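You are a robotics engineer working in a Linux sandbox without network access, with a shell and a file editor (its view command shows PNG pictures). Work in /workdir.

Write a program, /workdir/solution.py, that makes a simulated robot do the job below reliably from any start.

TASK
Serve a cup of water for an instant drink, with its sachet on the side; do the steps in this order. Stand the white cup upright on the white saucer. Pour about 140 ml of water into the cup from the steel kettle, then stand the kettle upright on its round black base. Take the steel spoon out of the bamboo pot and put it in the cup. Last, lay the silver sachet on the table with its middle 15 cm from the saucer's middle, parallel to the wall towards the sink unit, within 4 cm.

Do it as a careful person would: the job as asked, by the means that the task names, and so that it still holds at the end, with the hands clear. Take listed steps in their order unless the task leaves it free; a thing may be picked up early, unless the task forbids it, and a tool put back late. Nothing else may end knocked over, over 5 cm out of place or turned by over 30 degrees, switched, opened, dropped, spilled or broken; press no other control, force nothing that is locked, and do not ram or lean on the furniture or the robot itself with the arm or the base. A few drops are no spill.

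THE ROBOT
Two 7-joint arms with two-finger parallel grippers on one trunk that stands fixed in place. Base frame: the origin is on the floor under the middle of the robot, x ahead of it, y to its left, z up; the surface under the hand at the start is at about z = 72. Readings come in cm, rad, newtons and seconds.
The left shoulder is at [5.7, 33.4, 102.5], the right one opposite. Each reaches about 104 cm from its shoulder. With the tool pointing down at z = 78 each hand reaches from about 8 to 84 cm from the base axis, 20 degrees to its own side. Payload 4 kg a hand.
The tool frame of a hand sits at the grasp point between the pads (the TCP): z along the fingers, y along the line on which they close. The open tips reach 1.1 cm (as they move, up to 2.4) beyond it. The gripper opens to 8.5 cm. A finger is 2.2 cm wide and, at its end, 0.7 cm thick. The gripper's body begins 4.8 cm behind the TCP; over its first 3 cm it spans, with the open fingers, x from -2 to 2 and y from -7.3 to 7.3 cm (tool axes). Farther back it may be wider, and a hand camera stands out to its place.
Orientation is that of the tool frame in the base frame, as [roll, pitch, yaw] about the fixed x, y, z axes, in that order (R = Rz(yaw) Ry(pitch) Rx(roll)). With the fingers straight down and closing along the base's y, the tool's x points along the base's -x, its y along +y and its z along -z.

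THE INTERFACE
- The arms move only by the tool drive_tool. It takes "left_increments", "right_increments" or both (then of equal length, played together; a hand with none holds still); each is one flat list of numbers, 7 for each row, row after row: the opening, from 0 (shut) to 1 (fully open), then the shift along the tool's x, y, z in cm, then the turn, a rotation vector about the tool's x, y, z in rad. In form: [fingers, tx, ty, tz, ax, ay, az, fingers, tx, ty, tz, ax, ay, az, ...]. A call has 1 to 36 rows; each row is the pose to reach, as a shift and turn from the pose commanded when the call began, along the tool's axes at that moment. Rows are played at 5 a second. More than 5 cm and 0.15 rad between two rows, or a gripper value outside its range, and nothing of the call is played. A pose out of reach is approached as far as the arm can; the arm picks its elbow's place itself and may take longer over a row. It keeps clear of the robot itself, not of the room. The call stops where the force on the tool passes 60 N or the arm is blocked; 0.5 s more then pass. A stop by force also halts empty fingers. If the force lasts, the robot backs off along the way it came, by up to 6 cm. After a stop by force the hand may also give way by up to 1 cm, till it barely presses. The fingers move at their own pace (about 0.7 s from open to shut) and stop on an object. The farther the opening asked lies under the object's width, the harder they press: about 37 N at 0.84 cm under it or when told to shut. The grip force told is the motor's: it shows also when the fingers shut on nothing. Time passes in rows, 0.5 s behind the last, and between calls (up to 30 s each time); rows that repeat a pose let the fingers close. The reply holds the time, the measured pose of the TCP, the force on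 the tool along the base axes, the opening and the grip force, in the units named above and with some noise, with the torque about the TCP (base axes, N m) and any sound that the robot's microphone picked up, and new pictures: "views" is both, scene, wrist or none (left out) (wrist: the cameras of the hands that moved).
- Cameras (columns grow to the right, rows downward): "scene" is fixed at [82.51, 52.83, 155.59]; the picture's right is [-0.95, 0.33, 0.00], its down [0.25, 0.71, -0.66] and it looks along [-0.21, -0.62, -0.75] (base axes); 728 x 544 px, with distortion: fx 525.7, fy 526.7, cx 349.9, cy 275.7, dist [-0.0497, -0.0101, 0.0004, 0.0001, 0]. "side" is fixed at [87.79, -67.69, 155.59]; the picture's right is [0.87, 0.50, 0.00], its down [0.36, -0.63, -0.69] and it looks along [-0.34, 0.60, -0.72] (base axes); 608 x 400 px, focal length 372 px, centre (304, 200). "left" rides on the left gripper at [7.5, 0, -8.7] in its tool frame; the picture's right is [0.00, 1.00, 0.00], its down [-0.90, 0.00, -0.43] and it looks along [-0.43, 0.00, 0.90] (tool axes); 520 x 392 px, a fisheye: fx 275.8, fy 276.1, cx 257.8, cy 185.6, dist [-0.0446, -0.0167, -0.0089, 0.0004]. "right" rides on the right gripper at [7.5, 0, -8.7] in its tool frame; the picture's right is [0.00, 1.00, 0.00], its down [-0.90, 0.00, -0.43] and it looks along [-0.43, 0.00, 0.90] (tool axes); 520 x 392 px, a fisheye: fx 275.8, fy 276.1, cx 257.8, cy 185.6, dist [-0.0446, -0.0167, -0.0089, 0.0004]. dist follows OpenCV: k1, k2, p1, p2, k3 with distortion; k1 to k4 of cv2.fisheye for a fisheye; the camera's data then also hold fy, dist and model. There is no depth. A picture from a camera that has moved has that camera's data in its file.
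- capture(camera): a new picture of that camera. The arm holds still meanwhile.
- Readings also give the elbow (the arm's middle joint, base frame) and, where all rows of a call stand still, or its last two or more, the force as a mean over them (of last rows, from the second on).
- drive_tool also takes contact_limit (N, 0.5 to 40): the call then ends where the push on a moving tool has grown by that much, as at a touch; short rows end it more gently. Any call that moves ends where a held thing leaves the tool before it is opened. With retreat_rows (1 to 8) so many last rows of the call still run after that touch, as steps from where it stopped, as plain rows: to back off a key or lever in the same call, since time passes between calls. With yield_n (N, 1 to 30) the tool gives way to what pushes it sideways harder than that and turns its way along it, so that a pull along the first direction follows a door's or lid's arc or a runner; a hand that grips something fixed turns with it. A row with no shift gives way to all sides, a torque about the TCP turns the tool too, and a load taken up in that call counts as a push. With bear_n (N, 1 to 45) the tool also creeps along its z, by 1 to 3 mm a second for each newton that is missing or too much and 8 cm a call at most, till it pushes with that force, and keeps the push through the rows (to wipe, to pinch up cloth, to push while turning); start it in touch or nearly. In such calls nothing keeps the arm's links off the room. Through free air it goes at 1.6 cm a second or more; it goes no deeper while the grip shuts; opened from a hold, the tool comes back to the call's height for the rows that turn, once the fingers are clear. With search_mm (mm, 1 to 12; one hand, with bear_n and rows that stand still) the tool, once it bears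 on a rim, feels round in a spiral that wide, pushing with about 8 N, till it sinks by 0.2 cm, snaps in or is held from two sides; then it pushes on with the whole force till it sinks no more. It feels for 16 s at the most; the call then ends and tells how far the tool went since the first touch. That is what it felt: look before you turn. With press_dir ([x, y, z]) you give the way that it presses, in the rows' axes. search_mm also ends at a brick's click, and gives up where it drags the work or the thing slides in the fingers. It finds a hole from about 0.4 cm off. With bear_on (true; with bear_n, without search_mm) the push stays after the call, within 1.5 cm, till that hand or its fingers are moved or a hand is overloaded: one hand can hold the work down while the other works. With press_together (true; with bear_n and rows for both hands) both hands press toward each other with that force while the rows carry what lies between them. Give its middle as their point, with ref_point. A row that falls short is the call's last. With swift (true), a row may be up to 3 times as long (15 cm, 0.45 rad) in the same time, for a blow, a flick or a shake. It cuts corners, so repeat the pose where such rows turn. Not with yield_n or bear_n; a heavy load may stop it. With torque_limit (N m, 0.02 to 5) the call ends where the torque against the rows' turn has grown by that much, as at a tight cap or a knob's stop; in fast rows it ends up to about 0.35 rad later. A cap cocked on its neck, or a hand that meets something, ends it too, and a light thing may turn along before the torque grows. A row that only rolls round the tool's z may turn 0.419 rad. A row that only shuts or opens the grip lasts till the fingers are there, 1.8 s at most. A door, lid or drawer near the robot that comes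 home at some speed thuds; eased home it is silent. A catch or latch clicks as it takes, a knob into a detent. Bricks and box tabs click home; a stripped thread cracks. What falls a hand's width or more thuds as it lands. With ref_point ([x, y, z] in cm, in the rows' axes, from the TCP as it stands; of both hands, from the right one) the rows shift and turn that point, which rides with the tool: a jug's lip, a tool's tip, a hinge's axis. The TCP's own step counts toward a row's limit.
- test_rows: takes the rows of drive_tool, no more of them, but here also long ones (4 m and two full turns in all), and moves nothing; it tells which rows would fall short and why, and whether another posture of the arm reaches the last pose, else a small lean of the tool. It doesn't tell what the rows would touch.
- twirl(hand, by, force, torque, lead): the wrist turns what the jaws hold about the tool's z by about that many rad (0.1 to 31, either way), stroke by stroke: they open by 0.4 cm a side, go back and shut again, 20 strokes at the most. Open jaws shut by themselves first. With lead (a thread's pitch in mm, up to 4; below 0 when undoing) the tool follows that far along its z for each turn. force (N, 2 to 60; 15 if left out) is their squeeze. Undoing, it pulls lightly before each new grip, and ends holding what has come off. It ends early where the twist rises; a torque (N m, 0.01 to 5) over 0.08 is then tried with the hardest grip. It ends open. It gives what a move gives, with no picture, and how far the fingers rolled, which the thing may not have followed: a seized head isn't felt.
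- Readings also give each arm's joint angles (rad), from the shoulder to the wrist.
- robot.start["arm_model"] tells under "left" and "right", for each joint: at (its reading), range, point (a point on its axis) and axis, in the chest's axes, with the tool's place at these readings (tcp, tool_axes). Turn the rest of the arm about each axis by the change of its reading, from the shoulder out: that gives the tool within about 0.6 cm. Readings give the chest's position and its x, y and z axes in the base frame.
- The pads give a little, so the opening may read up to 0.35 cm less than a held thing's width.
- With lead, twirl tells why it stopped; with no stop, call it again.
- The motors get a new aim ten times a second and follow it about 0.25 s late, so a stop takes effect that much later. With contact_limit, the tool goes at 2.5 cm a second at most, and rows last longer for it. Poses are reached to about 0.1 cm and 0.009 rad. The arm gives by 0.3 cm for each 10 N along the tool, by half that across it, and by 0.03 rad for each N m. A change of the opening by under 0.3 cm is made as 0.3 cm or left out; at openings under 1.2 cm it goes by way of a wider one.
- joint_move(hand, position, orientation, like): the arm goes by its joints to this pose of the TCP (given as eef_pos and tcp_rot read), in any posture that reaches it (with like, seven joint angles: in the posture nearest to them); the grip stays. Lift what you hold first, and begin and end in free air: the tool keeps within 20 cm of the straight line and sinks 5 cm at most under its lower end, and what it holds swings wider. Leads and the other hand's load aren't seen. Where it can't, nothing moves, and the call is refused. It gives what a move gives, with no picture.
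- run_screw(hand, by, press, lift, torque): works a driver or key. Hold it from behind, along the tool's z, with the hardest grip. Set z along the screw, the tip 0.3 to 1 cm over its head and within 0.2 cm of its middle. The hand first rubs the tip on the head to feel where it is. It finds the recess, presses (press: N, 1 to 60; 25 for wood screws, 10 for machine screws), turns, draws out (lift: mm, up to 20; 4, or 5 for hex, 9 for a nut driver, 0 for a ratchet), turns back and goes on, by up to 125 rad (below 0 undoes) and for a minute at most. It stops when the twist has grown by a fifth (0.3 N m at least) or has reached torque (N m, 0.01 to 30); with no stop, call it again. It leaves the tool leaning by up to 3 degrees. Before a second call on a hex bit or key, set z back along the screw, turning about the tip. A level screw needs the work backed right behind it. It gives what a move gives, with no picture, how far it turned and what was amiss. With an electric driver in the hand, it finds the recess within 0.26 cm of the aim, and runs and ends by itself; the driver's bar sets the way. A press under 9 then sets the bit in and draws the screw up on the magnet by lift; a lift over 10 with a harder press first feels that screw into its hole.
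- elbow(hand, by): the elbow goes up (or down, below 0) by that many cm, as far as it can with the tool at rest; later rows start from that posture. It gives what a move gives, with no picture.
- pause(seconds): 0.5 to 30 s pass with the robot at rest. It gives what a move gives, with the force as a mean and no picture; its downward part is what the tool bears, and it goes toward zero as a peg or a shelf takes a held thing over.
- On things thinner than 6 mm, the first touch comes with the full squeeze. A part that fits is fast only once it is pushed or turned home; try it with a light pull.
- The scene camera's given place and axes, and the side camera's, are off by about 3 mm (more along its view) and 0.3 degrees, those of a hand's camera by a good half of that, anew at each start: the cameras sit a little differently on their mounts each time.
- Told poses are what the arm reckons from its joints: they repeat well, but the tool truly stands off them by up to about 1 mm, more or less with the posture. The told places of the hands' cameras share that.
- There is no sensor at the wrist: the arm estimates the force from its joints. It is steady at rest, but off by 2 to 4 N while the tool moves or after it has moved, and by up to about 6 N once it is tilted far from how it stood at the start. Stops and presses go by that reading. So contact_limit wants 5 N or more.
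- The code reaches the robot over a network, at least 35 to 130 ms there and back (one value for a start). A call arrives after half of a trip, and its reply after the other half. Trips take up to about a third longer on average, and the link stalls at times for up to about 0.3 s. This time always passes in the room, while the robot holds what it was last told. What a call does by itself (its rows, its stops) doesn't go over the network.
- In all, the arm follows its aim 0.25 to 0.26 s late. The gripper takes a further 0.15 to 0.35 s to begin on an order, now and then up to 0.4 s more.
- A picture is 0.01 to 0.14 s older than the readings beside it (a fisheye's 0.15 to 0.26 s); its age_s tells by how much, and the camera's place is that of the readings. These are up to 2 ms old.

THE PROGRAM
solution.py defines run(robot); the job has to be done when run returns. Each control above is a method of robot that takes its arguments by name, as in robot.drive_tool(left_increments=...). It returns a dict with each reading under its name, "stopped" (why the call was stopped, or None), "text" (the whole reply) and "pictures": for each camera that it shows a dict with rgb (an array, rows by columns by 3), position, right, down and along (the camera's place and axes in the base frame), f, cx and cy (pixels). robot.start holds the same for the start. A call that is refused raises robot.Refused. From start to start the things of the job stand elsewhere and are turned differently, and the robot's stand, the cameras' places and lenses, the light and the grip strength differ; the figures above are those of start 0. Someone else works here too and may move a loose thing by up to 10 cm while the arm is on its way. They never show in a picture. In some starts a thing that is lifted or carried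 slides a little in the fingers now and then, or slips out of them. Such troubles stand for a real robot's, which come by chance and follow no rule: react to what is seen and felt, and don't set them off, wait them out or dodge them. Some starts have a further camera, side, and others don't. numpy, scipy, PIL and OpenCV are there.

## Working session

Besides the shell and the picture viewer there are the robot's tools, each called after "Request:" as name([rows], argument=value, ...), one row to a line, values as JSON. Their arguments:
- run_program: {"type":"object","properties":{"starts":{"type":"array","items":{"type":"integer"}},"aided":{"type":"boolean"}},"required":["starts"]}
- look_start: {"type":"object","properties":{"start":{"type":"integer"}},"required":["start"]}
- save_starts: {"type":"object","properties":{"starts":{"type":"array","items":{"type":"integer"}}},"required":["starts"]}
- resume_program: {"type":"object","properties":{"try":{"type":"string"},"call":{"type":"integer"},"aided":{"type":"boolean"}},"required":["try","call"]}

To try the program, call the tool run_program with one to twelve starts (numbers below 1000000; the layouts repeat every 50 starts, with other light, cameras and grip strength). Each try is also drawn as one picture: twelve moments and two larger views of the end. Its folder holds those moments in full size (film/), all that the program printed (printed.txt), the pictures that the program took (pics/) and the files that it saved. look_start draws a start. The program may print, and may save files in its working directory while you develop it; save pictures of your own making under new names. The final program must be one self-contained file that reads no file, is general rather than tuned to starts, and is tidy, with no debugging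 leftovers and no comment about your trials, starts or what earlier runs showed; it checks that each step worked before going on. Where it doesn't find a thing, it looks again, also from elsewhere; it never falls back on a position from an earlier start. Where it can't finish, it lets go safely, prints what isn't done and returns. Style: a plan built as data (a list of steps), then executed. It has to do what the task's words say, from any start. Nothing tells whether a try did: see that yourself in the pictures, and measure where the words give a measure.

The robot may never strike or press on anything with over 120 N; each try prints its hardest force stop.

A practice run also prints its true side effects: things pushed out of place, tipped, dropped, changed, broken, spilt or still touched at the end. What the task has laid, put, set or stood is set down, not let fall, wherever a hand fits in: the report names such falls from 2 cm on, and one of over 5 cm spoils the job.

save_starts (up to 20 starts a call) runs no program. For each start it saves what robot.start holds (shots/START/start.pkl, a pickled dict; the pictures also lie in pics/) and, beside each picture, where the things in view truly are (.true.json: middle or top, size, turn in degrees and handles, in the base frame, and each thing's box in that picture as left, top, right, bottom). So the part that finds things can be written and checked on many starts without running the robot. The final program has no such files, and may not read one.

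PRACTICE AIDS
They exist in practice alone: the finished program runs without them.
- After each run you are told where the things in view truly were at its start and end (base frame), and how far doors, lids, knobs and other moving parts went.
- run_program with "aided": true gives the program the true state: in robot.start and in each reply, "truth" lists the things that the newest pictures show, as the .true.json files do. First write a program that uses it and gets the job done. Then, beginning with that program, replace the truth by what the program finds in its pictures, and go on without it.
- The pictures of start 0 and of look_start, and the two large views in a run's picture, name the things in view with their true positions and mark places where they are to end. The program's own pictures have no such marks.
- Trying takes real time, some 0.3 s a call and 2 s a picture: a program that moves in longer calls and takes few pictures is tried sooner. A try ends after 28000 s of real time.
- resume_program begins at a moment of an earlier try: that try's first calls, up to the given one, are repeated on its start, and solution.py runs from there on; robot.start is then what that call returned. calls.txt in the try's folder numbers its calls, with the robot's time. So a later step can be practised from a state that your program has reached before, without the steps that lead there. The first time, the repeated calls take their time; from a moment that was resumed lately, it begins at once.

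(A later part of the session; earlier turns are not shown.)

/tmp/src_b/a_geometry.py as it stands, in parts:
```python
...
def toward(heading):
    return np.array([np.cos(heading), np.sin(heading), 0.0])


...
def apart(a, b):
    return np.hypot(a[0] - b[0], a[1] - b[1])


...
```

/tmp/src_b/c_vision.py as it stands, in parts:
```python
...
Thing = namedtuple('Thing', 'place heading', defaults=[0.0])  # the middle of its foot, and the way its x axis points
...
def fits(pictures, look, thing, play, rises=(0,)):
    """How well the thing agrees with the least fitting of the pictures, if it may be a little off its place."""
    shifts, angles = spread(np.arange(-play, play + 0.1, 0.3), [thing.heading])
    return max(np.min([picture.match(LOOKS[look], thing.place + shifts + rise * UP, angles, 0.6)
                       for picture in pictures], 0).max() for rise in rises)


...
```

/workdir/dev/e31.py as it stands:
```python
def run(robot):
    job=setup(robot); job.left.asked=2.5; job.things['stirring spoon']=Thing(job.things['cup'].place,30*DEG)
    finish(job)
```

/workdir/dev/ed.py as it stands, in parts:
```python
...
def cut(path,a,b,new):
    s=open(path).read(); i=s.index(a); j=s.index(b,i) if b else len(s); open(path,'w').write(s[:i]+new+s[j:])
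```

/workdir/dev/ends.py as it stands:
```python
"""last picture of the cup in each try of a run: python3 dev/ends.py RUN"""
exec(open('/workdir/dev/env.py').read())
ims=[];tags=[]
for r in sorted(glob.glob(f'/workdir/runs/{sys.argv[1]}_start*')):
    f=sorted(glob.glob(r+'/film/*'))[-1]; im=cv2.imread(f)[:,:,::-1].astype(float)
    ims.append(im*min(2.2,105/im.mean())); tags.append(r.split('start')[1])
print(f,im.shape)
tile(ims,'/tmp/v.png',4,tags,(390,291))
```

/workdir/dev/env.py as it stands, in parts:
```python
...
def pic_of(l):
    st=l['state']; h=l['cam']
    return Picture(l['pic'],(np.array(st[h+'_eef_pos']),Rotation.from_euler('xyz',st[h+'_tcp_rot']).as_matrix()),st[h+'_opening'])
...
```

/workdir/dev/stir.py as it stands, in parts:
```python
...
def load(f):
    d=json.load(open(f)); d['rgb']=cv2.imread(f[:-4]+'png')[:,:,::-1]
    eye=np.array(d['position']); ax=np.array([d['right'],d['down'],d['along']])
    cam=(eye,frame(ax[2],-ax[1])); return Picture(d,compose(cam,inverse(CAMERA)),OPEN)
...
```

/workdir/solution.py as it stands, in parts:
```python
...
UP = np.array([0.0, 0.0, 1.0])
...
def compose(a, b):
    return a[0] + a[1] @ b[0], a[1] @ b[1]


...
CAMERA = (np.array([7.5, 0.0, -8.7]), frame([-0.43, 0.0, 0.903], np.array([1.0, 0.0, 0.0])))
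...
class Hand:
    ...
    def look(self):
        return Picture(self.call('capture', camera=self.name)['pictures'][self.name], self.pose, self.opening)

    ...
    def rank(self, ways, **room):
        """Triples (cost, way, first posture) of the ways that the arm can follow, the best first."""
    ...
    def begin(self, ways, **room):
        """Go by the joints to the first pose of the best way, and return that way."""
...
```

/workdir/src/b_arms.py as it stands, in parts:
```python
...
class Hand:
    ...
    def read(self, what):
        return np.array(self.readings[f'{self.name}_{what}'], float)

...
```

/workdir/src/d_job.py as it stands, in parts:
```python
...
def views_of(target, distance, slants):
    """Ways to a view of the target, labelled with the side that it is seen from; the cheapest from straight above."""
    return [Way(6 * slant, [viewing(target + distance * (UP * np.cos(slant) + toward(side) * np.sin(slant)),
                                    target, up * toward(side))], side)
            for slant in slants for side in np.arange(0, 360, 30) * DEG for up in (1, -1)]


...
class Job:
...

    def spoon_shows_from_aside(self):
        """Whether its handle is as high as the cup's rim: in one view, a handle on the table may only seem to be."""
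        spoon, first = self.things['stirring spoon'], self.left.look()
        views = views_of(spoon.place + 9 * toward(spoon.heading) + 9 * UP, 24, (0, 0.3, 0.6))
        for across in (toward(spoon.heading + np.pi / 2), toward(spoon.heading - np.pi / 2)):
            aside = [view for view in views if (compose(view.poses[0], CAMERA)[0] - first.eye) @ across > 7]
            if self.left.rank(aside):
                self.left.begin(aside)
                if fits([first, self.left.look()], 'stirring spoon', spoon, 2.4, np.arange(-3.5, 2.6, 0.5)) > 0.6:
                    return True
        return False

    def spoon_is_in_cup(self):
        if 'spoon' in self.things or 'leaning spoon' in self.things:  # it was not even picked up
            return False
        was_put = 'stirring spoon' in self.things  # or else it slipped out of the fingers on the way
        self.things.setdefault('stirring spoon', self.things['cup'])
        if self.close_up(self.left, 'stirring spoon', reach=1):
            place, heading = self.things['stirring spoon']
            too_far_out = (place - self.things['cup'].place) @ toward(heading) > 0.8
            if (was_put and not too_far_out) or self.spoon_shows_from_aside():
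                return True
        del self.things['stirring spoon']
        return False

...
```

```bash
cd /workdir; export OMP_NUM_THREADS=1; cat > /tmp/as.py <<'E'
exec(open('/workdir/dev/env.py').read())
import re
for r in sorted(glob.glob('/workdir/runs/04[5-8]_*')+glob.glob('/workdir/runs/055_*')):
    txt=open(r+'/printed.txt').read(); ms=re.findall(r'aside#(\d+) (\w+) \[(.*?)\]',txt)
    if not ms: continue
    L=pickle.load(open(r+'/log.pkl','rb'))
    for i,ok,sc in ms:
        i=int(i); n=len(sc.split())
        if not n: continue
        first=pic_of(L[i-n]); second=pic_of(L[i]); th=L[i-n-1]['things']; 
        if 'stirring spoon' not in th: continue
        sp=Thing(*th['stirring spoon']); cup=Thing(*th['cup']); t=L[i]['truth'].get('spoon') or L[i-n]['truth'].get('spoon')
        d=sp.place-cup.place; u=toward(sp.heading)
        prof=[fits([first,second],'stirring spoon',Thing(cup.place,sp.heading),1.5,[z]) for z in np.arange(-6,3,1.0)]
        print(r[14:],ok,sc,'along %.1f lat %.1f'%(d@u,np.cross(u,d)[2]),'base %.0f'%abs(np.cross(u,second.eye-first.eye)[2]),t and ('true out %.1f z %.1f tilt %s'%(apart(t['centre'],cup.place),t['centre'][2],t['tilt'])),np.round(prof,1))
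E
python3 /tmp/as.py; grep -h DROP runs/04[5-8]*/printed.txt | cut -c1-110
```

```text
046_start0 True 1. along -1.3 lat 0.3 base 7 true out 4.1 z 78.1 tilt 36 [0.  0.1 0.7 0.9 1.  1.  1.  0.9 0.8]
046_start1 False 0.07 0.26 along 1.2 lat -0.5 base 8 true out 14.7 z 72.9 tilt 170 [0.2 0.2 0.1 0.  0.  0.  0.1 0.  0.1]
046_start1 False 0.04 0.16 along 0.3 lat -0.7 base 7 true out 13.2 z 73.0 tilt 170 [0.2 0.2 0.2 0.  0.  0.  0.  0.1 0.1]
046_start25 True 0.36 0.7  along -1.9 lat -0.6 base 8 true out 2.1 z 78.6 tilt 5 [0.8 0.8 0.8 0.7 0.5 0.3 0.1 0.  0. ]
046_start3 True 0.54 along -1.5 lat 0.2 base 7 true out 8.4 z 76.8 tilt 28 [0.7 0.6 0.6 0.4 0.2 0.  0.  0.  0.1]
047_start3 False 0.08 along 0.4 lat 2.1 base 9 true out 9.4 z 73.6 tilt 15 [0.  0.  0.  0.  0.  0.  0.1 0.  0.1]
047_start38 True 0.3  0.47 along 1.0 lat 0.4 base 8 true out 18.2 z 72.7 tilt 7 [0.3 0.2 0.2 0.1 0.2 0.2 0.2 0.3 0.4]
055_start369 True 1. along 2.4 lat 1.2 base 7 true out 10.9 z 76.2 tilt 24 [1.  1.  0.6 0.2 0.1 0.1 0.1 0.1 0.1]
  DROP at 2.8: (array([3.2, 3.3, 6.2]), -135.0, 33)
  DROP at 8.5: (array([ 8.6, 17.7,  0.7]), -120.0, 7)
  DROP at 4.8: (array([ 5.5, 15.1,  0.7]), -105.0, 6)
  DROP at 3.8: (array([ 6.8, 14.3,  0.7]), -94.0, 2)
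  DROP at 10.4: (array([ 5.7, 16.4,  0.7]), -84.0, 7)
  DROP at 3.9: (array([-10.5,  -0.9,   0.7]), 65.0, 4)
  DROP at 9.3: (array([-12.3,  -3.3,   0.7]), 62.0, 7)
  DROP at 7.8: (array([-13. ,  -6.6,   0.7]), 66.0, 6)
  DROP at 6.0: (array([-9.6, -7.5,  1.7]), 58.0, 7)
  DROP at 8.5: (array([18.5, 30.6,  0.7]), 179.0, 7)
  DROP at 6.2: (array([18.6, 24.1,  0.7]), 176.0, 6)
  DROP at 3.0: (array([5.4, 4. , 5.8]), -133.0, 16)
  DROP at 10.5: (array([10.8, 13.3,  0.7]), -176.0, 7)
  DROP at 5.9: (array([ 4.2, 30.6,  0.7]), 95.0, 7)
  DROP at 2.8: (array([ 4.8, 26.6,  0.7]), 99.0, 7)
  DROP at 11.9: (array([ 8.3, 12.3,  0.7]), -176.0, 7)
  DROP at 6.7: (array([9.4, 8.8, 0.7]), 169.0, 7)
  lean 35 g1.07  DROP at 2.8: (array([3.9, 1.4, 6.1]), -160.0, 36)
  grip -3.5  lean 35 g1.25  DROP at 5.5: (array([ 4.2, 14.1,  0.9]), -94.0, 170)
  grip -3.5  lean 35 g1.22  DROP at 4.7: (array([ 3.1, 12.7,  1. ]), -96.0, 170)
  lean 35 g1.19  DROP at 3.1: (array([1.3, 1.6, 6.6]), -120.0, 5)
  lean 35 g1.08  DROP at 3.4: (array([6.3, 5.6, 4.8]), -141.0, 28)
  grip -3.5  lean 35 g1.15  DROP at 5.5: (array([7.8, 9.3, 0.7]), 149.0, 7)
  POTDROP row 5/27: (array([-17.1,   8.4,   0.7]), 167.0, 6)
  lean 0 g1.10  DROP at 8.5: (array([ 9.1, 16.2,  0.7]), -136.0, 6)
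  POTDROP row 6/27: (array([-16.4,  10.4,   0.7]), 158.0, 176)
  lean 0 g1.16  DROP at 9.6: (array([ 2.5, 16.1,  0.7]), -136.0, 176)
  POTDROP row 4/27: (array([-8.9,  8.8,  0.7]), 122.0, 176)
  lean 0 g1.20  DROP at 8.8: (array([15.4,  1.9,  0.7]), 163.0, 176)
  POTDROP row 4/24: (array([-21.2,   9.7,   0.7]), 99.0, 176)
  lean 0 g1.22  DROP at 8.2: (array([10.2, 10.1,  0.7]), 159.0, 6)
  POTDROP row 4/24: (array([-16.8,  15.5,   0.7]), 104.0, 176)
  lean 0 g1.17  DROP at 7.3: (array([7.1, 6.1, 1.6]), -176.0, 15)
  POTDROP row 6/24: (array([-12.7,   4.2,   0.7]), -157.0, 0)
  RELAY  lean 0 g1.21  DROP at 8.2: (array([ 6.6, 16.9,  0.7]), -130.0, 7)
  POTDROP row 5/27: (array([-15.2,  11.9,   0.7]), 144.0, 176)
  lean 0 g1.12  DROP at 9.1: (array([ 9.9, 10.3,  0.7]), -175.0, 6)
  POTDROP row 5/21: (array([-11.3,  17.6,   0.7]), 131.0, 176)
  lean 0 g1.20  DROP at 7.1: (array([10.1, 10. ,  0.7]), 177.0, 7)
  RELAY  lean 25 g0.84  DROP at 46.8: (array([13.8, 42.8,  0.7]), 155.0, 176)
  RELAY  lean 25 g1.36  DROP at 41.8: (array([ 2.1, 36.7,  0.7]), 123.0, 7)
  RELAY  lean 48 g1.32  DROP at 32.4: (array([19.5, 25.5,  0.7]), 147.0, 7)
  RELAY  lean 25 g0.97  DROP at 44.5: (array([-7.6, 38. ,  0.7]), 140.0, 6)
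  RELAY  lean 48 g1.33  DROP at 34.0: (array([14.9, 30.1,  0.7]), 154.0, 6)
  lean 0 g1.08  DROP at 6.6: (array([ 5.8, 15. ,  0.7]), -139.0, 177)
  RELAY  lean 25 g1.37  DROP at 37.6: (array([10.5, 29.3,  0.7]), 81.0, 6)
```

```bash
cd /workdir; export OMP_NUM_THREADS=1; python3 - <<'E'
exec(open('/workdir/dev/ed.py').read())
cut('/workdir/src/d_job.py','    def spoon_shows_from_aside','    def spoon_is_in_cup','''    def spoon_shows_from_aside(self):
        """Whether its handle rises over the cup's rim: in one view, a handle beside the cup may only seem to."""
        spoon, first = Thing(self.things['cup'].place, self.things['stirring spoon'].heading), self.left.look()
        views = views_of(spoon.place + 9 * toward(spoon.heading) + 9 * UP, 24, (0, 0.3, 0.6))
        for across in (toward(spoon.heading + np.pi / 2), toward(spoon.heading - np.pi / 2)):
            aside = [view for view in views if (compose(view.poses[0], CAMERA)[0] - first.eye) @ across > 7]
            if self.left.rank(aside):
                self.left.begin(aside)
                if fits([first, self.left.look()], 'stirring spoon', spoon, 1.5, np.arange(-2, 2.6, 0.5)) > 0.6:
                    return True
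        return False

''')
E
python3 dev/lint.py; cat src/[a-d]*.py dev/hook.py dev/e30.py dev/e31.py > solution.py
```

```text
once: ['run']
1456 lines
```

Request:
resume_program(try="052_start369", call=238, aided=true)

```text
start 369: the program ran to its end; ended at 523 s after 100 calls; force stops 0; side effects: none; picture: runs/056_start369/film.png
truly, at the start (base frame, cm): cup middle [63.2, 36.0, 75.0], turned -9.0 degrees; saucer middle [57.6, 16.9, 72.9], turned -90.0 degrees; electric kettle middle [57.7, -35.0, 82.9], turned -169.0 degrees; kettle base top [91.1, -29.9, 73.6], turned -138.0 degrees; spoon middle [73.7, 16.1, 79.9], turned 142.0 degrees; drink sachet middle [96.4, -10.6, 72.5], turned -142.0 degrees; pale worktable top top [72.7, -14.0, 72.0], turned -90.0 degrees; kettle switch middle [50.7, -36.5, 93.7], turned to 0.0 degrees (shut 0.0, open 14.0); kettle lid middle [61.1, -34.4, 92.6], turned to -0.0 degrees (shut 0.0, open 78.0); bamboo pot middle [75.0, 15.0, 77.0], turned -90.0 degrees
truly, at the end (base frame, cm): cup middle [58.7, 16.2, 75.5], turned -12.0 degrees; saucer middle [57.6, 16.9, 72.9], turned -90.0 degrees; electric kettle middle [88.3, -28.4, 84.5], turned 148.0 degrees; kettle base top [91.1, -29.9, 73.6], turned -138.0 degrees; spoon middle [60.8, 19.3, 78.2], turned -146.0 degrees; drink sachet middle [76.6, -7.1, 72.5], turned -142.0 degrees; pale worktable top top [72.7, -14.0, 72.0], turned -90.0 degrees
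truly, parts that move: kettle switch turns from 0 (shut) to 14 (open) degrees: 0 at the start, 0 to 0 on the way, 0 at the end; kettle lid turns from 0 (shut) to 78 (open) degrees: -0 at the start, -0 to -0 on the way, -0 at the end
  see#0 stirring spoon off 3.0 sc 0.99 err -1.0 0
  see#1 stirring spoon off 2.4 sc 1.00 err -1.0 0
  aside#4 False [0.06 0.09]
check False
  see#10 spoon off 8.0 sc 0.74 err 1.0 1
  see#11 spoon off 4.6 sc 0.64 err 5.5 8
  see#16 spoon off 4.2 sc 0.64 err 0.4 1
  see#17 spoon off 2.6 sc 0.64 err 2.9 8
  held#18 spoon 0.07 err 2.9
Trouble while trying to put the spoon in the cup: the spoon seems to have moved.
  see#24 spoon off 2.5 sc 0.59 err 1.3 2
  held#25 spoon 0.73 err 1.3
step True
```

```bash
cd /workdir; export OMP_NUM_THREADS=1; cat src/[a-d]*.py > solution.py; cp solution.py /tmp/final_c.py; diff /tmp/final_b.py solution.py; cat dev/mockall.sh; N=40 timeout 570 dev/mockall.sh $(cat dev/steps) 2>&1 | tail -15 | cut -c1-200; cmp solution.py /tmp/final_c.py && echo same
```

```text
392c392,393
<             self.follow([raised(self.aim, 1), raised(self.taken_at, lift + 1), raised(self.taken_at, 2)], 2)
---
>             self.follow([raised(self.aim, 1), raised(self.taken_at, lift + 1)], 2)
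>             self.feel(raised(self.taken_at, 2), 0.8, 20)  # firmly enough to right a thing that has turned
1275,1276c1276,1279
<         hand.follow([high, over, raised(put, 4)], 3.5, 0.14)
<         hand.feel(put, 0.4)
---
>         hand.follow([high, over], 3.5, 0.14)
>         if hand.feel(put, 0.5) and hand.aim[0][2] > put[0][2] + 1.5:  # a bowl that hangs so low may miss the cup
>             hand.follow([raised(over, 5), raised(high, 5)])
>             raise Trouble('the spoon has slid in the fingers')
1293,1294c1296,1297
<         """Whether its handle is as high as the cup's rim: in one view, a handle on the table may only seem to be."""
<         spoon, first = self.things['stirring spoon'], self.left.look()
---
>         """Whether its handle rises over the cup's rim: in one view, a handle beside the cup may only seem to."""
>         spoon, first = Thing(self.things['cup'].place, self.things['stirring spoon'].heading), self.left.look()
1300c1303
<                 if fits([first, self.left.look()], 'stirring spoon', spoon, 2.4, np.arange(-3.5, 2.6, 0.5)) > 0.6:
---
>                 if fits([first, self.left.look()], 'stirring spoon', spoon, 1.5, np.arange(-2, 2.6, 0.5)) > 0.6:
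1309,1311c1312,1318
<         if not (self.close_up(self.left, 'stirring spoon', reach=1) and (was_put or self.spoon_shows_from_aside())):
<             del self.things['stirring spoon']
<         return 'stirring spoon' in self.things
---
>         if self.close_up(self.left, 'stirring spoon', reach=1):
>             place, heading = self.things['stirring spoon']
>             too_far_out = (place - self.things['cup'].place) @ toward(heading) > 0.8
>             if (was_put and not too_far_out) or self.spoon_shows_from_aside():
>                 return True
>         del self.things['stirring spoon']
>         return False
#!/bin/bash
cd /workdir; export OMP_NUM_THREADS=1
(python3 dev/mock.py 'range(25)' $* > /tmp/a.txt 2>&1 & python3 dev/mock.py 'range(25,50)' $* > /tmp/b.txt 2>&1; wait); cat /tmp/a.txt /tmp/b.txt > /tmp/mock.txt; grep -iE "trouble|DIAG" /tmp/mock.txt | grep -v '^--' | cut -c1-130 | head -${N:-20}; grep -E '^bad|Error' /tmp/mock.txt; grep -o 'sim [0-9]*' /tmp/mock.txt | awk '{s+=$2; if($2>m)m=$2} END{print "mean sim",s/NR,"max",m}'
bad []
bad []
mean sim 379.6 max 454
same
```

Request:
run_program(starts=[371,372,373,374,375,376,377,378,379,380,381,382])

```text
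start 371: the program ran to its end; ended at 488 s after 287 calls; force stops 0; side effects: none; picture: runs/057_start371/film.png
truly, at the start (base frame, cm): cup middle [65.2, 43.7, 75.0], turned 134.0 degrees; saucer middle [54.2, 18.4, 72.9], turned -90.0 degrees; electric kettle middle [49.9, -32.2, 82.9], turned 132.0 degrees; kettle base top [97.4, -15.7, 73.6], turned 52.0 degrees; spoon middle [73.7, 26.1, 79.9], turned 142.0 degrees; drink sachet middle [92.6, 6.6, 72.5], turned 176.0 degrees; pale worktable top top [72.7, -4.0, 72.0], turned -90.0 degrees; kettle switch middle [45.1, -26.9, 93.7], turned to 0.0 degrees (shut 0.0, open 14.0); kettle lid middle [52.3, -34.8, 92.6], turned to -0.0 degrees (shut 0.0, open 78.0); bamboo pot middle [75.0, 25.0, 77.0], turned -90.0 degrees
truly, at the end (base frame, cm): cup middle [53.4, 19.4, 75.5], turned 134.0 degrees; saucer middle [54.2, 18.4, 72.9], turned -90.0 degrees; electric kettle middle [95.4, -14.5, 84.9], turned 135.0 degrees; kettle base top [98.7, -16.5, 73.6], turned 50.0 degrees; spoon middle [56.7, 22.0, 78.1], turned -125.0 degrees; drink sachet middle [54.1, 3.7, 72.5], turned 177.0 degrees; pale worktable top top [72.7, -4.0, 72.0], turned -90.0 degrees; kitchen scale tare button middle [68.4, -70.5, 73.9], slid to -0.0 (shut 0.0, open 0.2)
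truly, parts that move: kettle switch turns from 0 (shut) to 14 (open) degrees: 0 at the start, 0 to 0 on the way, 0 at the end; kettle lid turns from 0 (shut) to 78 (open) degrees: -0 at the start, -0 to -0 on the way, -0 at the end; kitchen scale tare button slides from 0 (shut) to 2 (open) mm: -0 at the start, -0 to -0 on the way, -0 at the end
The cup is served.

start 372: the program ran to its end; ended at 487 s after 296 calls; force stops 0; side effects: none; picture: runs/057_start372/film.png
truly, at the start (base frame, cm): cup middle [33.7, 26.4, 75.0], turned 149.0 degrees; saucer middle [35.9, -0.5, 72.9], turned -90.0 degrees; electric kettle middle [37.3, -32.5, 82.9], turned -149.0 degrees; kettle base top [85.4, -21.1, 73.6], turned -172.0 degrees; spoon middle [58.7, 16.1, 79.9], turned 142.0 degrees; drink sachet middle [84.3, -4.2, 72.5], turned -162.0 degrees; pale worktable top top [57.7, -14.0, 72.0], turned -90.0 degrees; kettle lid middle [40.3, -30.7, 92.6], turned to -0.0 degrees (shut 0.0, open 78.0); kettle switch middle [31.2, -36.2, 93.7], turned to 0.0 degrees (shut 0.0, open 14.0); bamboo pot middle [60.0, 15.0, 77.0], turned -90.0 degrees
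truly, at the end (base frame, cm): cup middle [35.0, 0.4, 75.5], turned 148.0 degrees; saucer middle [35.9, -0.5, 72.9], turned -90.0 degrees; electric kettle middle [83.9, -18.4, 84.5], turned 117.0 degrees; kettle base top [85.4, -21.2, 73.6], turned -172.0 degrees; spoon middle [39.2, 2.8, 78.2], turned -138.0 degrees; drink sachet middle [35.9, -15.0, 72.5], turned -162.0 degrees; pale worktable top top [57.7, -14.0, 72.0], turned -90.0 degrees; mug middle [73.0, -52.0, 76.7], turned -150.0 degrees; tear strip middle [37.2, -18.9, 72.5], turned -162.0 degrees; kitchen scale middle [62.0, -75.0, 72.9], turned -90.0 degrees
truly, parts that move: kettle lid turns from 0 (shut) to 78 (open) degrees: -0 at the start, -0 to -0 on the way, -0 at the end; kettle switch turns from 0 (shut) to 14 (open) degrees: 0 at the start, 0 to 0 on the way, 0 at the end; kitchen scale tare button slides from 0 (shut) to 2 (open) mm: -0 at the start, -0 to -0 on the way, -0 at the end
The cup is served.

start 373: the program ran to its end; ended at 557 s after 334 calls; force stops 0; side effects: none; picture: runs/057_start373/film.png
truly, at the start (base frame, cm): cup middle [59.1, 31.6, 75.0], turned 128.0 degrees; saucer middle [69.1, 4.6, 72.9], turned -90.0 degrees; electric kettle middle [46.8, 1.3, 82.9], turned 53.0 degrees; kettle base top [93.2, -29.9, 74.2], turned 77.0 degrees; spoon middle [73.7, 21.1, 79.9], turned 142.0 degrees; drink sachet middle [93.8, 11.7, 72.5], turned 99.0 degrees; pale worktable top top [72.7, -9.0, 72.0], turned -90.0 degrees; kettle lid middle [44.6, -1.5, 92.6], turned to -0.0 degrees (shut 0.0, open 78.0); kettle switch middle [51.1, 7.0, 93.7], turned to 0.0 degrees (shut 0.0, open 14.0); bamboo pot middle [75.0, 20.0, 77.0],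 turned -90.0 degrees
truly, at the end (base frame, cm): cup middle [68.3, 5.8, 75.5], turned 130.0 degrees; saucer middle [69.1, 4.6, 72.9], turned -90.0 degrees; electric kettle middle [90.7, -28.7, 85.4], turned 136.0 degrees; kettle base top [93.2, -30.1, 74.0], turned 77.0 degrees; spoon middle [71.1, 8.0, 79.1], turned -127.0 degrees; drink sachet middle [69.0, -9.9, 72.5], turned -170.0 degrees; pale worktable top top [72.7, -9.0, 72.0], turned -90.0 degrees
truly, parts that move: kettle lid turns from 0 (shut) to 78 (open) degrees: -0 at the start, -0 to -0 on the way, -0 at the end; kettle switch turns from 0 (shut) to 14 (open) degrees: 0 at the start, 0 to 0 on the way, -0 at the end; kitchen scale tare button slides from 0 (shut) to 2 (open) mm: -0 at the start, -0 to -0 on the way, -0 at the end
Trouble while trying to put the spoon in the cup: left hand: stopped in row 5 (left hand): the held thing left the tool; the commanded pose is now the measured one.
Trouble while trying to put the spoon in the cup: left hand: stopped in row 17 (left hand): the held thing left the tool; the commanded pose is now the measured one.
The cup is served.

start 374: the program ran to its end; ended at 496 s after 305 calls; force stops 0; side effects: none; picture: runs/057_start374/film.png
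truly, at the start (base frame, cm): cup middle [59.5, 39.7, 75.0], turned 128.0 degrees; saucer middle [47.6, -2.8, 72.9], turned -90.0 degrees; electric kettle middle [52.3, -30.9, 82.9], turned 47.0 degrees; kettle base top [80.7, -26.1, 73.6], turned -145.0 degrees; spoon middle [73.7, 21.1, 79.9], turned 142.0 degrees; drink sachet middle [88.6, -0.7, 72.5], turned 36.0 degrees; pale worktable top top [72.7, -9.0, 72.0], turned -90.0 degrees; kettle switch middle [57.2, -25.7, 93.7], turned to 0.0 degrees (shut 0.0, open 14.0); kettle lid middle [49.9, -33.5, 92.6], turned to -0.0 degrees (shut 0.0, open 78.0); bamboo pot middle [75.0, 20.0, 77.0], turned -90.0 degrees; kettle base middle [80.7, -26.1, 73.2], turned -145.0 degrees
truly, at the end (base frame, cm): cup middle [46.8, -1.7, 75.5], turned 127.0 degrees; saucer middle [47.6, -2.8, 72.9], turned -90.0 degrees; electric kettle middle [77.4, -25.2, 84.5], turned 160.0 degrees; kettle base top [80.7, -26.1, 73.6], turned -145.0 degrees; spoon middle [51.1, -1.2, 79.1], turned -161.0 degrees; drink sachet middle [48.0, -17.4, 72.5], turned 127.0 degrees; pale worktable top top [72.7, -9.0, 72.0], turned -90.0 degrees; kettle switch middle [70.7, -22.7, 95.3], turned to 0.0 degrees (shut 0.0, open 14.0); tear strip middle [44.7, -19.8, 72.5], turned 127.0 degrees
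truly, parts that move: kettle switch turns from 0 (shut) to 14 (open) degrees: 0 at the start, 0 to 0 on the way, 0 at the end; kettle lid turns from 0 (shut) to 78 (open) degrees: -0 at the start, -0 to -0 on the way, -0 at the end; kitchen scale tare button slides from 0 (shut) to 2 (open) mm: -0 at the start, -0 to -0 on the way, -0 at the end
Trouble while trying to put the spoon in the cup: left hand: stopped in row 13 (left hand): the held thing left the tool; the commanded pose is now the measured one.
The cup is served.

start 375: the program ran to its end; ended at 511 s after 301 calls; force stops 0; side effects: none; picture: runs/057_start375/film.png
truly, at the start (base frame, cm): cup middle [42.5, 37.9, 75.0], turned -165.0 degrees; saucer middle [44.9, 9.5, 72.9], turned -90.0 degrees; electric kettle middle [56.9, -24.5, 82.9], turned -14.0 degrees; kettle base top [91.5, -12.2, 73.6], turned 121.0 degrees; spoon middle [73.7, 26.1, 79.9], turned 142.0 degrees; drink sachet middle [84.5, 27.1, 72.5], turned 18.0 degrees; pale worktable top top [72.7, -4.0, 72.0], turned -90.0 degrees; kettle lid middle [53.5, -23.6, 92.6], turned to -0.0 degrees (shut 0.0, open 78.0); kettle switch middle [63.8, -26.2, 93.7], turned to 0.0 degrees (shut 0.0, open 14.0); bamboo pot middle [75.0, 25.0, 77.0], turned -90.0 degrees
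truly, at the end (base frame, cm): cup middle [43.9, 9.4, 75.5], turned -167.0 degrees; saucer middle [44.9, 9.5, 72.9], turned -90.0 degrees; electric kettle middle [89.2, -10.1, 84.7], turned 148.0 degrees; kettle base top [91.7, -12.3, 73.6], turned 123.0 degrees; spoon middle [48.9, 12.0, 78.2], turned -153.0 degrees; drink sachet middle [43.9, -5.7, 72.5], turned -71.0 degrees; pale worktable top top [72.7, -4.0, 72.0], turned -90.0 degrees; kitchen scale tare button middle [68.4, -70.5, 73.9], slid to -0.0 (shut 0.0, open 0.2)
truly, parts that move: kettle lid turns from 0 (shut) to 78 (open) degrees: -0 at the start, -0 to -0 on the way, -0 at the end; kettle switch turns from 0 (shut) to 14 (open) degrees: 0 at the start, 0 to 0 on the way, 0 at the end; kitchen scale tare button slides from 0 (shut) to 2 (open) mm: -0 at the start, -0 to -0 on the way, -0 at the end
The cup is served.

start 376: the program ran to its end; ended at 515 s after 310 calls; force stops 0; side effects: none; picture: runs/057_start376/film.png
truly, at the start (base frame, cm): cup middle [44.2, 36.3, 75.0], turned 19.0 degrees; saucer middle [54.2, -4.3, 72.9], turned -90.0 degrees; electric kettle middle [52.0, -42.2, 82.9], turned -106.0 degrees; kettle base top [96.0, -23.7, 73.6], turned -132.0 degrees; spoon middle [73.7, 16.1, 79.9], turned 142.0 degrees; drink sachet middle [93.5, -8.9, 72.5], turned 155.0 degrees; pale worktable top top [72.8, -14.0, 72.0], turned -90.0 degrees; kettle lid middle [53.0, -38.9, 92.6], turned to -0.0 degrees (shut 0.0, open 78.0); kettle switch middle [50.0, -49.1, 93.7], turned to 0.0 degrees (shut 0.0, open 14.0)
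truly, at the end (base frame, cm): cup middle [55.6, -4.0, 75.5], turned 16.0 degrees; saucer middle [54.2, -4.3, 72.9], turned -90.0 degrees; electric kettle middle [93.3, -21.4, 84.5], turned 138.0 degrees; kettle base top [96.0, -23.7, 73.6], turned -132.0 degrees; spoon middle [56.2, -0.4, 78.1], turned -116.0 degrees; drink sachet middle [54.3, -19.0, 72.5], turned -160.0 degrees; pale worktable top top [72.8, -14.0, 72.0], turned -90.0 degrees; tear strip middle [55.7, -22.8, 72.5], turned -160.0 degrees
truly, parts that move: kettle lid turns from 0 (shut) to 78 (open) degrees: -0 at the start, -0 to -0 on the way, -0 at the end; kettle switch turns from 0 (shut) to 14 (open) degrees: 0 at the start, 0 to 0 on the way, 0 at the end
Trouble while trying to put the spoon in the cup: the left fingers closed to 0.0 cm.
The cup is served.

start 377: the program ran to its end; ended at 428 s after 263 calls; force stops 0; side effects: none; picture: runs/057_start377/film.png
truly, at the start (base frame, cm): cup middle [69.7, 33.0, 75.0], turned -12.0 degrees; saucer middle [52.5, 6.9, 72.9], turned -90.0 degrees; electric kettle middle [47.4, -17.7, 82.9], turned -164.0 degrees; kettle base top [89.5, -22.0, 73.6], turned 168.0 degrees; spoon middle [73.7, 21.1, 79.9], turned 142.0 degrees; drink sachet middle [82.0, 7.7, 72.5], turned 4.0 degrees; pale worktable top top [72.7, -9.0, 72.0], turned -90.0 degrees; kettle switch middle [40.5, -19.8, 93.7], turned to 0.0 degrees (shut 0.0, open 14.0); kettle lid middle [50.7, -16.7, 92.6], turned to -0.0 degrees (shut 0.0, open 78.0); bamboo pot middle [75.0, 20.0, 77.0], turned -90.0 degrees
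truly, at the end (base frame, cm): cup middle [54.1, 6.4, 75.5], turned -7.0 degrees; saucer middle [52.5, 6.9, 72.9], turned -90.0 degrees; electric kettle middle [86.5, -21.0, 84.5], turned 158.0 degrees; kettle base top [89.5, -22.0, 73.6], turned 168.0 degrees; spoon middle [56.4, 9.0, 78.2], turned -150.0 degrees; drink sachet middle [52.5, -9.0, 72.5], turned 3.0 degrees; pale worktable top top [72.7, -9.0, 72.0], turned -90.0 degrees
truly, parts that move: kettle switch turns from 0 (shut) to 14 (open) degrees: 0 at the start, 0 to 0 on the way, 0 at the end; kettle lid turns from 0 (shut) to 78 (open) degrees: -0 at the start, -0 to -0 on the way, -0 at the end
The cup is served.

start 378: the program ran to its end; ended at 461 s after 290 calls; force stops 0; side effects: none; picture: runs/057_start378/film.png
truly, at the start (base frame, cm): cup middle [52.1, 49.4, 75.0], turned 137.0 degrees; saucer middle [65.5, 4.8, 72.9], turned -90.0 degrees; electric kettle middle [50.5, -36.9, 82.9], turned 59.0 degrees; kettle base top [89.8, -24.4, 73.6], turned 21.0 degrees; spoon middle [73.7, 21.1, 79.9], turned 141.0 degrees; drink sachet middle [83.6, 6.6, 72.5], turned -146.0 degrees; pale worktable top top [72.7, -9.0, 72.0], turned -90.0 degrees; kettle switch middle [54.2, -30.8, 93.7], turned to 0.0 degrees (shut 0.0, open 14.0); kettle lid middle [48.7, -39.9, 92.6], turned to -0.0 degrees (shut 0.0, open 78.0); bamboo pot middle [75.0, 20.0, 77.0], turned -90.0 degrees
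truly, at the end (base frame, cm): cup middle [64.7, 5.7, 75.5], turned 136.0 degrees; saucer middle [65.5, 4.8, 72.9], turned -90.0 degrees; electric kettle middle [86.8, -22.5, 84.5], turned 148.0 degrees; kettle base top [89.8, -24.4, 73.6], turned 21.0 degrees; spoon middle [67.7, 8.5, 78.1], turned -118.0 degrees; drink sachet middle [65.6, -10.1, 72.5], turned -143.0 degrees; pale worktable top top [72.7, -9.0, 72.0], turned -90.0 degrees
truly, parts that move: kettle switch turns from 0 (shut) to 14 (open) degrees: 0 at the start, 0 to 0 on the way, 0 at the end; kettle lid turns from 0 (shut) to 78 (open) degrees: -0 at the start, -0 to -0 on the way, -0 at the end; kitchen scale tare button slides from 0 (shut) to 2 (open) mm: -0 at the start, -0 to -0 on the way, -0 at the end
The cup is served.

start 379: the program ran to its end; ended at 448 s after 284 calls; force stops 0; side effects: none; picture: runs/057_start379/film.png
truly, at the start (base frame, cm): cup middle [47.9, 41.2, 75.0], turned 77.0 degrees; saucer middle [50.8, 5.8, 72.9], turned -90.0 degrees; electric kettle middle [51.1, -16.7, 82.9], turned 166.0 degrees; kettle base top [84.0, -13.8, 73.6], turned 140.0 degrees; spoon middle [68.7, 26.1, 79.9], turned 141.0 degrees; drink sachet middle [81.9, 18.0, 72.5], turned -98.0 degrees; pale worktable top top [67.7, -4.0, 72.0], turned -90.0 degrees; kettle lid middle [54.5, -17.6, 92.6], turned to -0.0 degrees (shut 0.0, open 78.0); kettle switch middle [44.2, -15.1, 93.7], turned to 0.0 degrees (shut 0.0, open 14.0); bamboo pot middle [70.0, 25.0, 77.0], turned -90.0 degrees; kettle base middle [84.0, -13.8, 73.2], turned 140.0 degrees
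truly, at the end (base frame, cm): cup middle [51.3, 6.8, 75.5], turned 78.0 degrees; saucer middle [50.8, 5.8, 72.9], turned -90.0 degrees; electric kettle middle [81.8, -11.9, 84.5], turned 139.0 degrees; kettle base top [84.1, -13.9, 73.6], turned 140.0 degrees; spoon middle [54.7, 7.6, 78.1], turned -149.0 degrees; drink sachet middle [50.9, -10.1, 72.5], turned -7.0 degrees; pale worktable top top [67.7, -4.0, 72.0], turned -90.0 degrees; kitchen scale tare button middle [63.4, -70.5, 73.9], slid to -0.0 (shut 0.0, open 0.2)
truly, parts that move: kettle lid turns from 0 (shut) to 78 (open) degrees: -0 at the start, -0 to -0 on the way, -0 at the end; kettle switch turns from 0 (shut) to 14 (open) degrees: 0 at the start, 0 to 0 on the way, 0 at the end; kitchen scale tare button slides from 0 (shut) to 2 (open) mm: -0 at the start, -0 to -0 on the way, -0 at the end
The cup is served.

start 380: the program ran to its end; ended at 451 s after 278 calls; force stops 0; side effects: none; picture: runs/057_start380/film.png
truly, at the start (base frame, cm): cup middle [43.4, 11.9, 75.0], turned 30.0 degrees; saucer middle [59.4, 12.6, 72.9], turned -90.0 degrees; electric kettle middle [51.7, -19.0, 82.9], turned -8.0 degrees; kettle base top [81.5, -31.5, 73.6], turned -67.0 degrees; spoon middle [73.7, 16.1, 79.9], turned 142.0 degrees; drink sachet middle [87.3, -12.0, 72.5], turned 29.0 degrees; pale worktable top top [72.7, -14.0, 72.0], turned -90.0 degrees; kettle lid middle [48.3, -18.5, 92.6], turned to -0.0 degrees (shut 0.0, open 78.0); kettle switch middle [58.8, -20.0, 93.7], turned to 0.0 degrees (shut 0.0, open 14.0)
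truly, at the end (base frame, cm): cup middle [60.7, 13.0, 75.5], turned 28.0 degrees; saucer middle [59.4, 12.6, 72.9], turned -90.0 degrees; electric kettle middle [78.4, -30.6, 84.5], turned 159.0 degrees; kettle base top [81.5, -31.5, 73.6], turned -67.0 degrees; spoon middle [63.5, 10.9, 78.1], turned 160.0 degrees; drink sachet middle [59.2, -3.3, 72.5], turned -16.0 degrees; pale worktable top top [72.7, -14.0, 72.0], turned -90.0 degrees; kettle switch middle [71.7, -28.0, 95.3], turned to 0.0 degrees (shut 0.0, open 14.0); kettle lid middle [81.7, -31.9, 94.2], turned to -0.0 degrees (shut 0.0, open 78.0)
truly, parts that move: kettle lid turns from 0 (shut) to 78 (open) degrees: -0 at the start, -0 to -0 on the way, -0 at the end; kettle switch turns from 0 (shut) to 14 (open) degrees: 0 at the start, 0 to 0 on the way, 0 at the end; kitchen scale tare button slides from 0 (shut) to 2 (open) mm: -0 at the start, -0 to -0 on the way, -0 at the end
The cup is served.

start 381: the program ran to its end; ended at 433 s after 264 calls; force stops 0; side effects: none; picture: runs/057_start381/film.png
truly, at the start (base frame, cm): cup middle [46.7, 16.2, 75.0], turned 168.0 degrees; saucer middle [62.9, 4.1, 72.9], turned -90.0 degrees; electric kettle middle [53.0, -25.3, 82.9], turned 121.0 degrees; kettle base top [88.8, -31.9, 73.6], turned -2.0 degrees; spoon middle [68.7, 21.1, 79.9], turned 142.0 degrees; drink sachet middle [89.2, 6.2, 72.5], turned 113.0 degrees; pale worktable top top [67.7, -9.0, 72.0], turned -90.0 degrees; kettle switch middle [49.4, -19.2, 93.7], turned to 0.0 degrees (shut 0.0, open 14.0); kettle lid middle [54.8, -28.3, 92.6], turned to -0.0 degrees (shut 0.0, open 78.0); bamboo pot middle [70.0, 20.0, 77.0], turned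 -90.0 degrees
truly, at the end (base frame, cm): cup middle [62.0, 4.0, 75.5], turned 173.0 degrees; saucer middle [62.9, 4.1, 72.9], turned -90.0 degrees; electric kettle middle [85.8, -30.3, 84.5], turned 148.0 degrees; kettle base top [88.7, -31.9, 73.6], turned -2.0 degrees; spoon middle [65.4, 7.7, 78.2], turned -116.0 degrees; drink sachet middle [63.7, -11.0, 72.5], turned 113.0 degrees; pale worktable top top [67.7, -9.0, 72.0], turned -90.0 degrees; kettle switch middle [79.7, -26.5, 95.3], turned to 0.0 degrees (shut 0.0, open 14.0); kitchen scale tare button middle [63.4, -75.5, 73.9], slid to -0.0 (shut 0.0, open 0.2)
truly, parts that move: kettle switch turns from 0 (shut) to 14 (open) degrees: 0 at the start, 0 to 0 on the way, 0 at the end; kettle lid turns from 0 (shut) to 78 (open) degrees: -0 at the start, -0 to -0 on the way, -0 at the end; kitchen scale tare button slides from 0 (shut) to 2 (open) mm: -0 at the start, -0 to -0 on the way, -0 at the end
The cup is served.

start 382: the program ran to its end; ended at 527 s after 309 calls; force stops 0; side effects: none; picture: runs/057_start382/film.png
truly, at the start (base frame, cm): cup middle [56.1, 30.0, 75.0], turned 49.0 degrees; saucer middle [62.4, 5.4, 72.9], turned -90.0 degrees; electric kettle middle [45.3, -20.3, 82.9], turned 131.0 degrees; kettle base top [93.6, -30.0, 74.3], turned 110.0 degrees; spoon middle [73.7, 21.1, 79.9], turned 141.0 degrees; drink sachet middle [88.8, 23.4, 72.5], turned -98.0 degrees; pale worktable top top [72.7, -9.0, 72.0], turned -90.0 degrees; kettle switch middle [40.6, -14.9, 93.7], turned to 0.0 degrees (shut 0.0, open 14.0); kettle lid middle [47.6, -23.0, 92.6], turned to -0.0 degrees (shut 0.0, open 78.0); bamboo pot middle [75.0,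 20.0, 77.0], turned -90.0 degrees
truly, at the end (base frame, cm): cup middle [63.0, 6.5, 75.5], turned 51.0 degrees; saucer middle [62.4, 5.4, 72.9], turned -90.0 degrees; electric kettle middle [92.2, -26.5, 85.1], turned 115.0 degrees; kettle base top [93.1, -30.3, 74.2], turned 98.0 degrees; spoon middle [66.5, 6.1, 78.1], turned -175.0 degrees; drink sachet middle [62.5, -9.0, 72.5], turned 174.0 degrees; pale worktable top top [72.7, -9.0, 72.0], turned -90.0 degrees
truly, parts that move: kettle switch turns from 0 (shut) to 14 (open) degrees: 0 at the start, 0 to 0 on the way, 0 at the end; kettle lid turns from 0 (shut) to 78 (open) degrees: -0 at the start, -0 to -0 on the way, -0 at the end
The cup is served.
```

```bash
cd /workdir; export OMP_NUM_THREADS=1; python3 dev/water.py 057; cp /tmp/v.png /tmp/w.png; python3 dev/ends.py 057
```

```text
['371 139 ml', '372 139 ml', '373 133 ml', '374 136 ml', '375 141 ml', '376 131 ml', '377 146 ml', '378 141 ml', '379 146 ml', '380 141 ml', '381 141 ml', '382 139 ml']
/workdir/runs/057_start382/film/11_527s.png (400, 640, 3)
```

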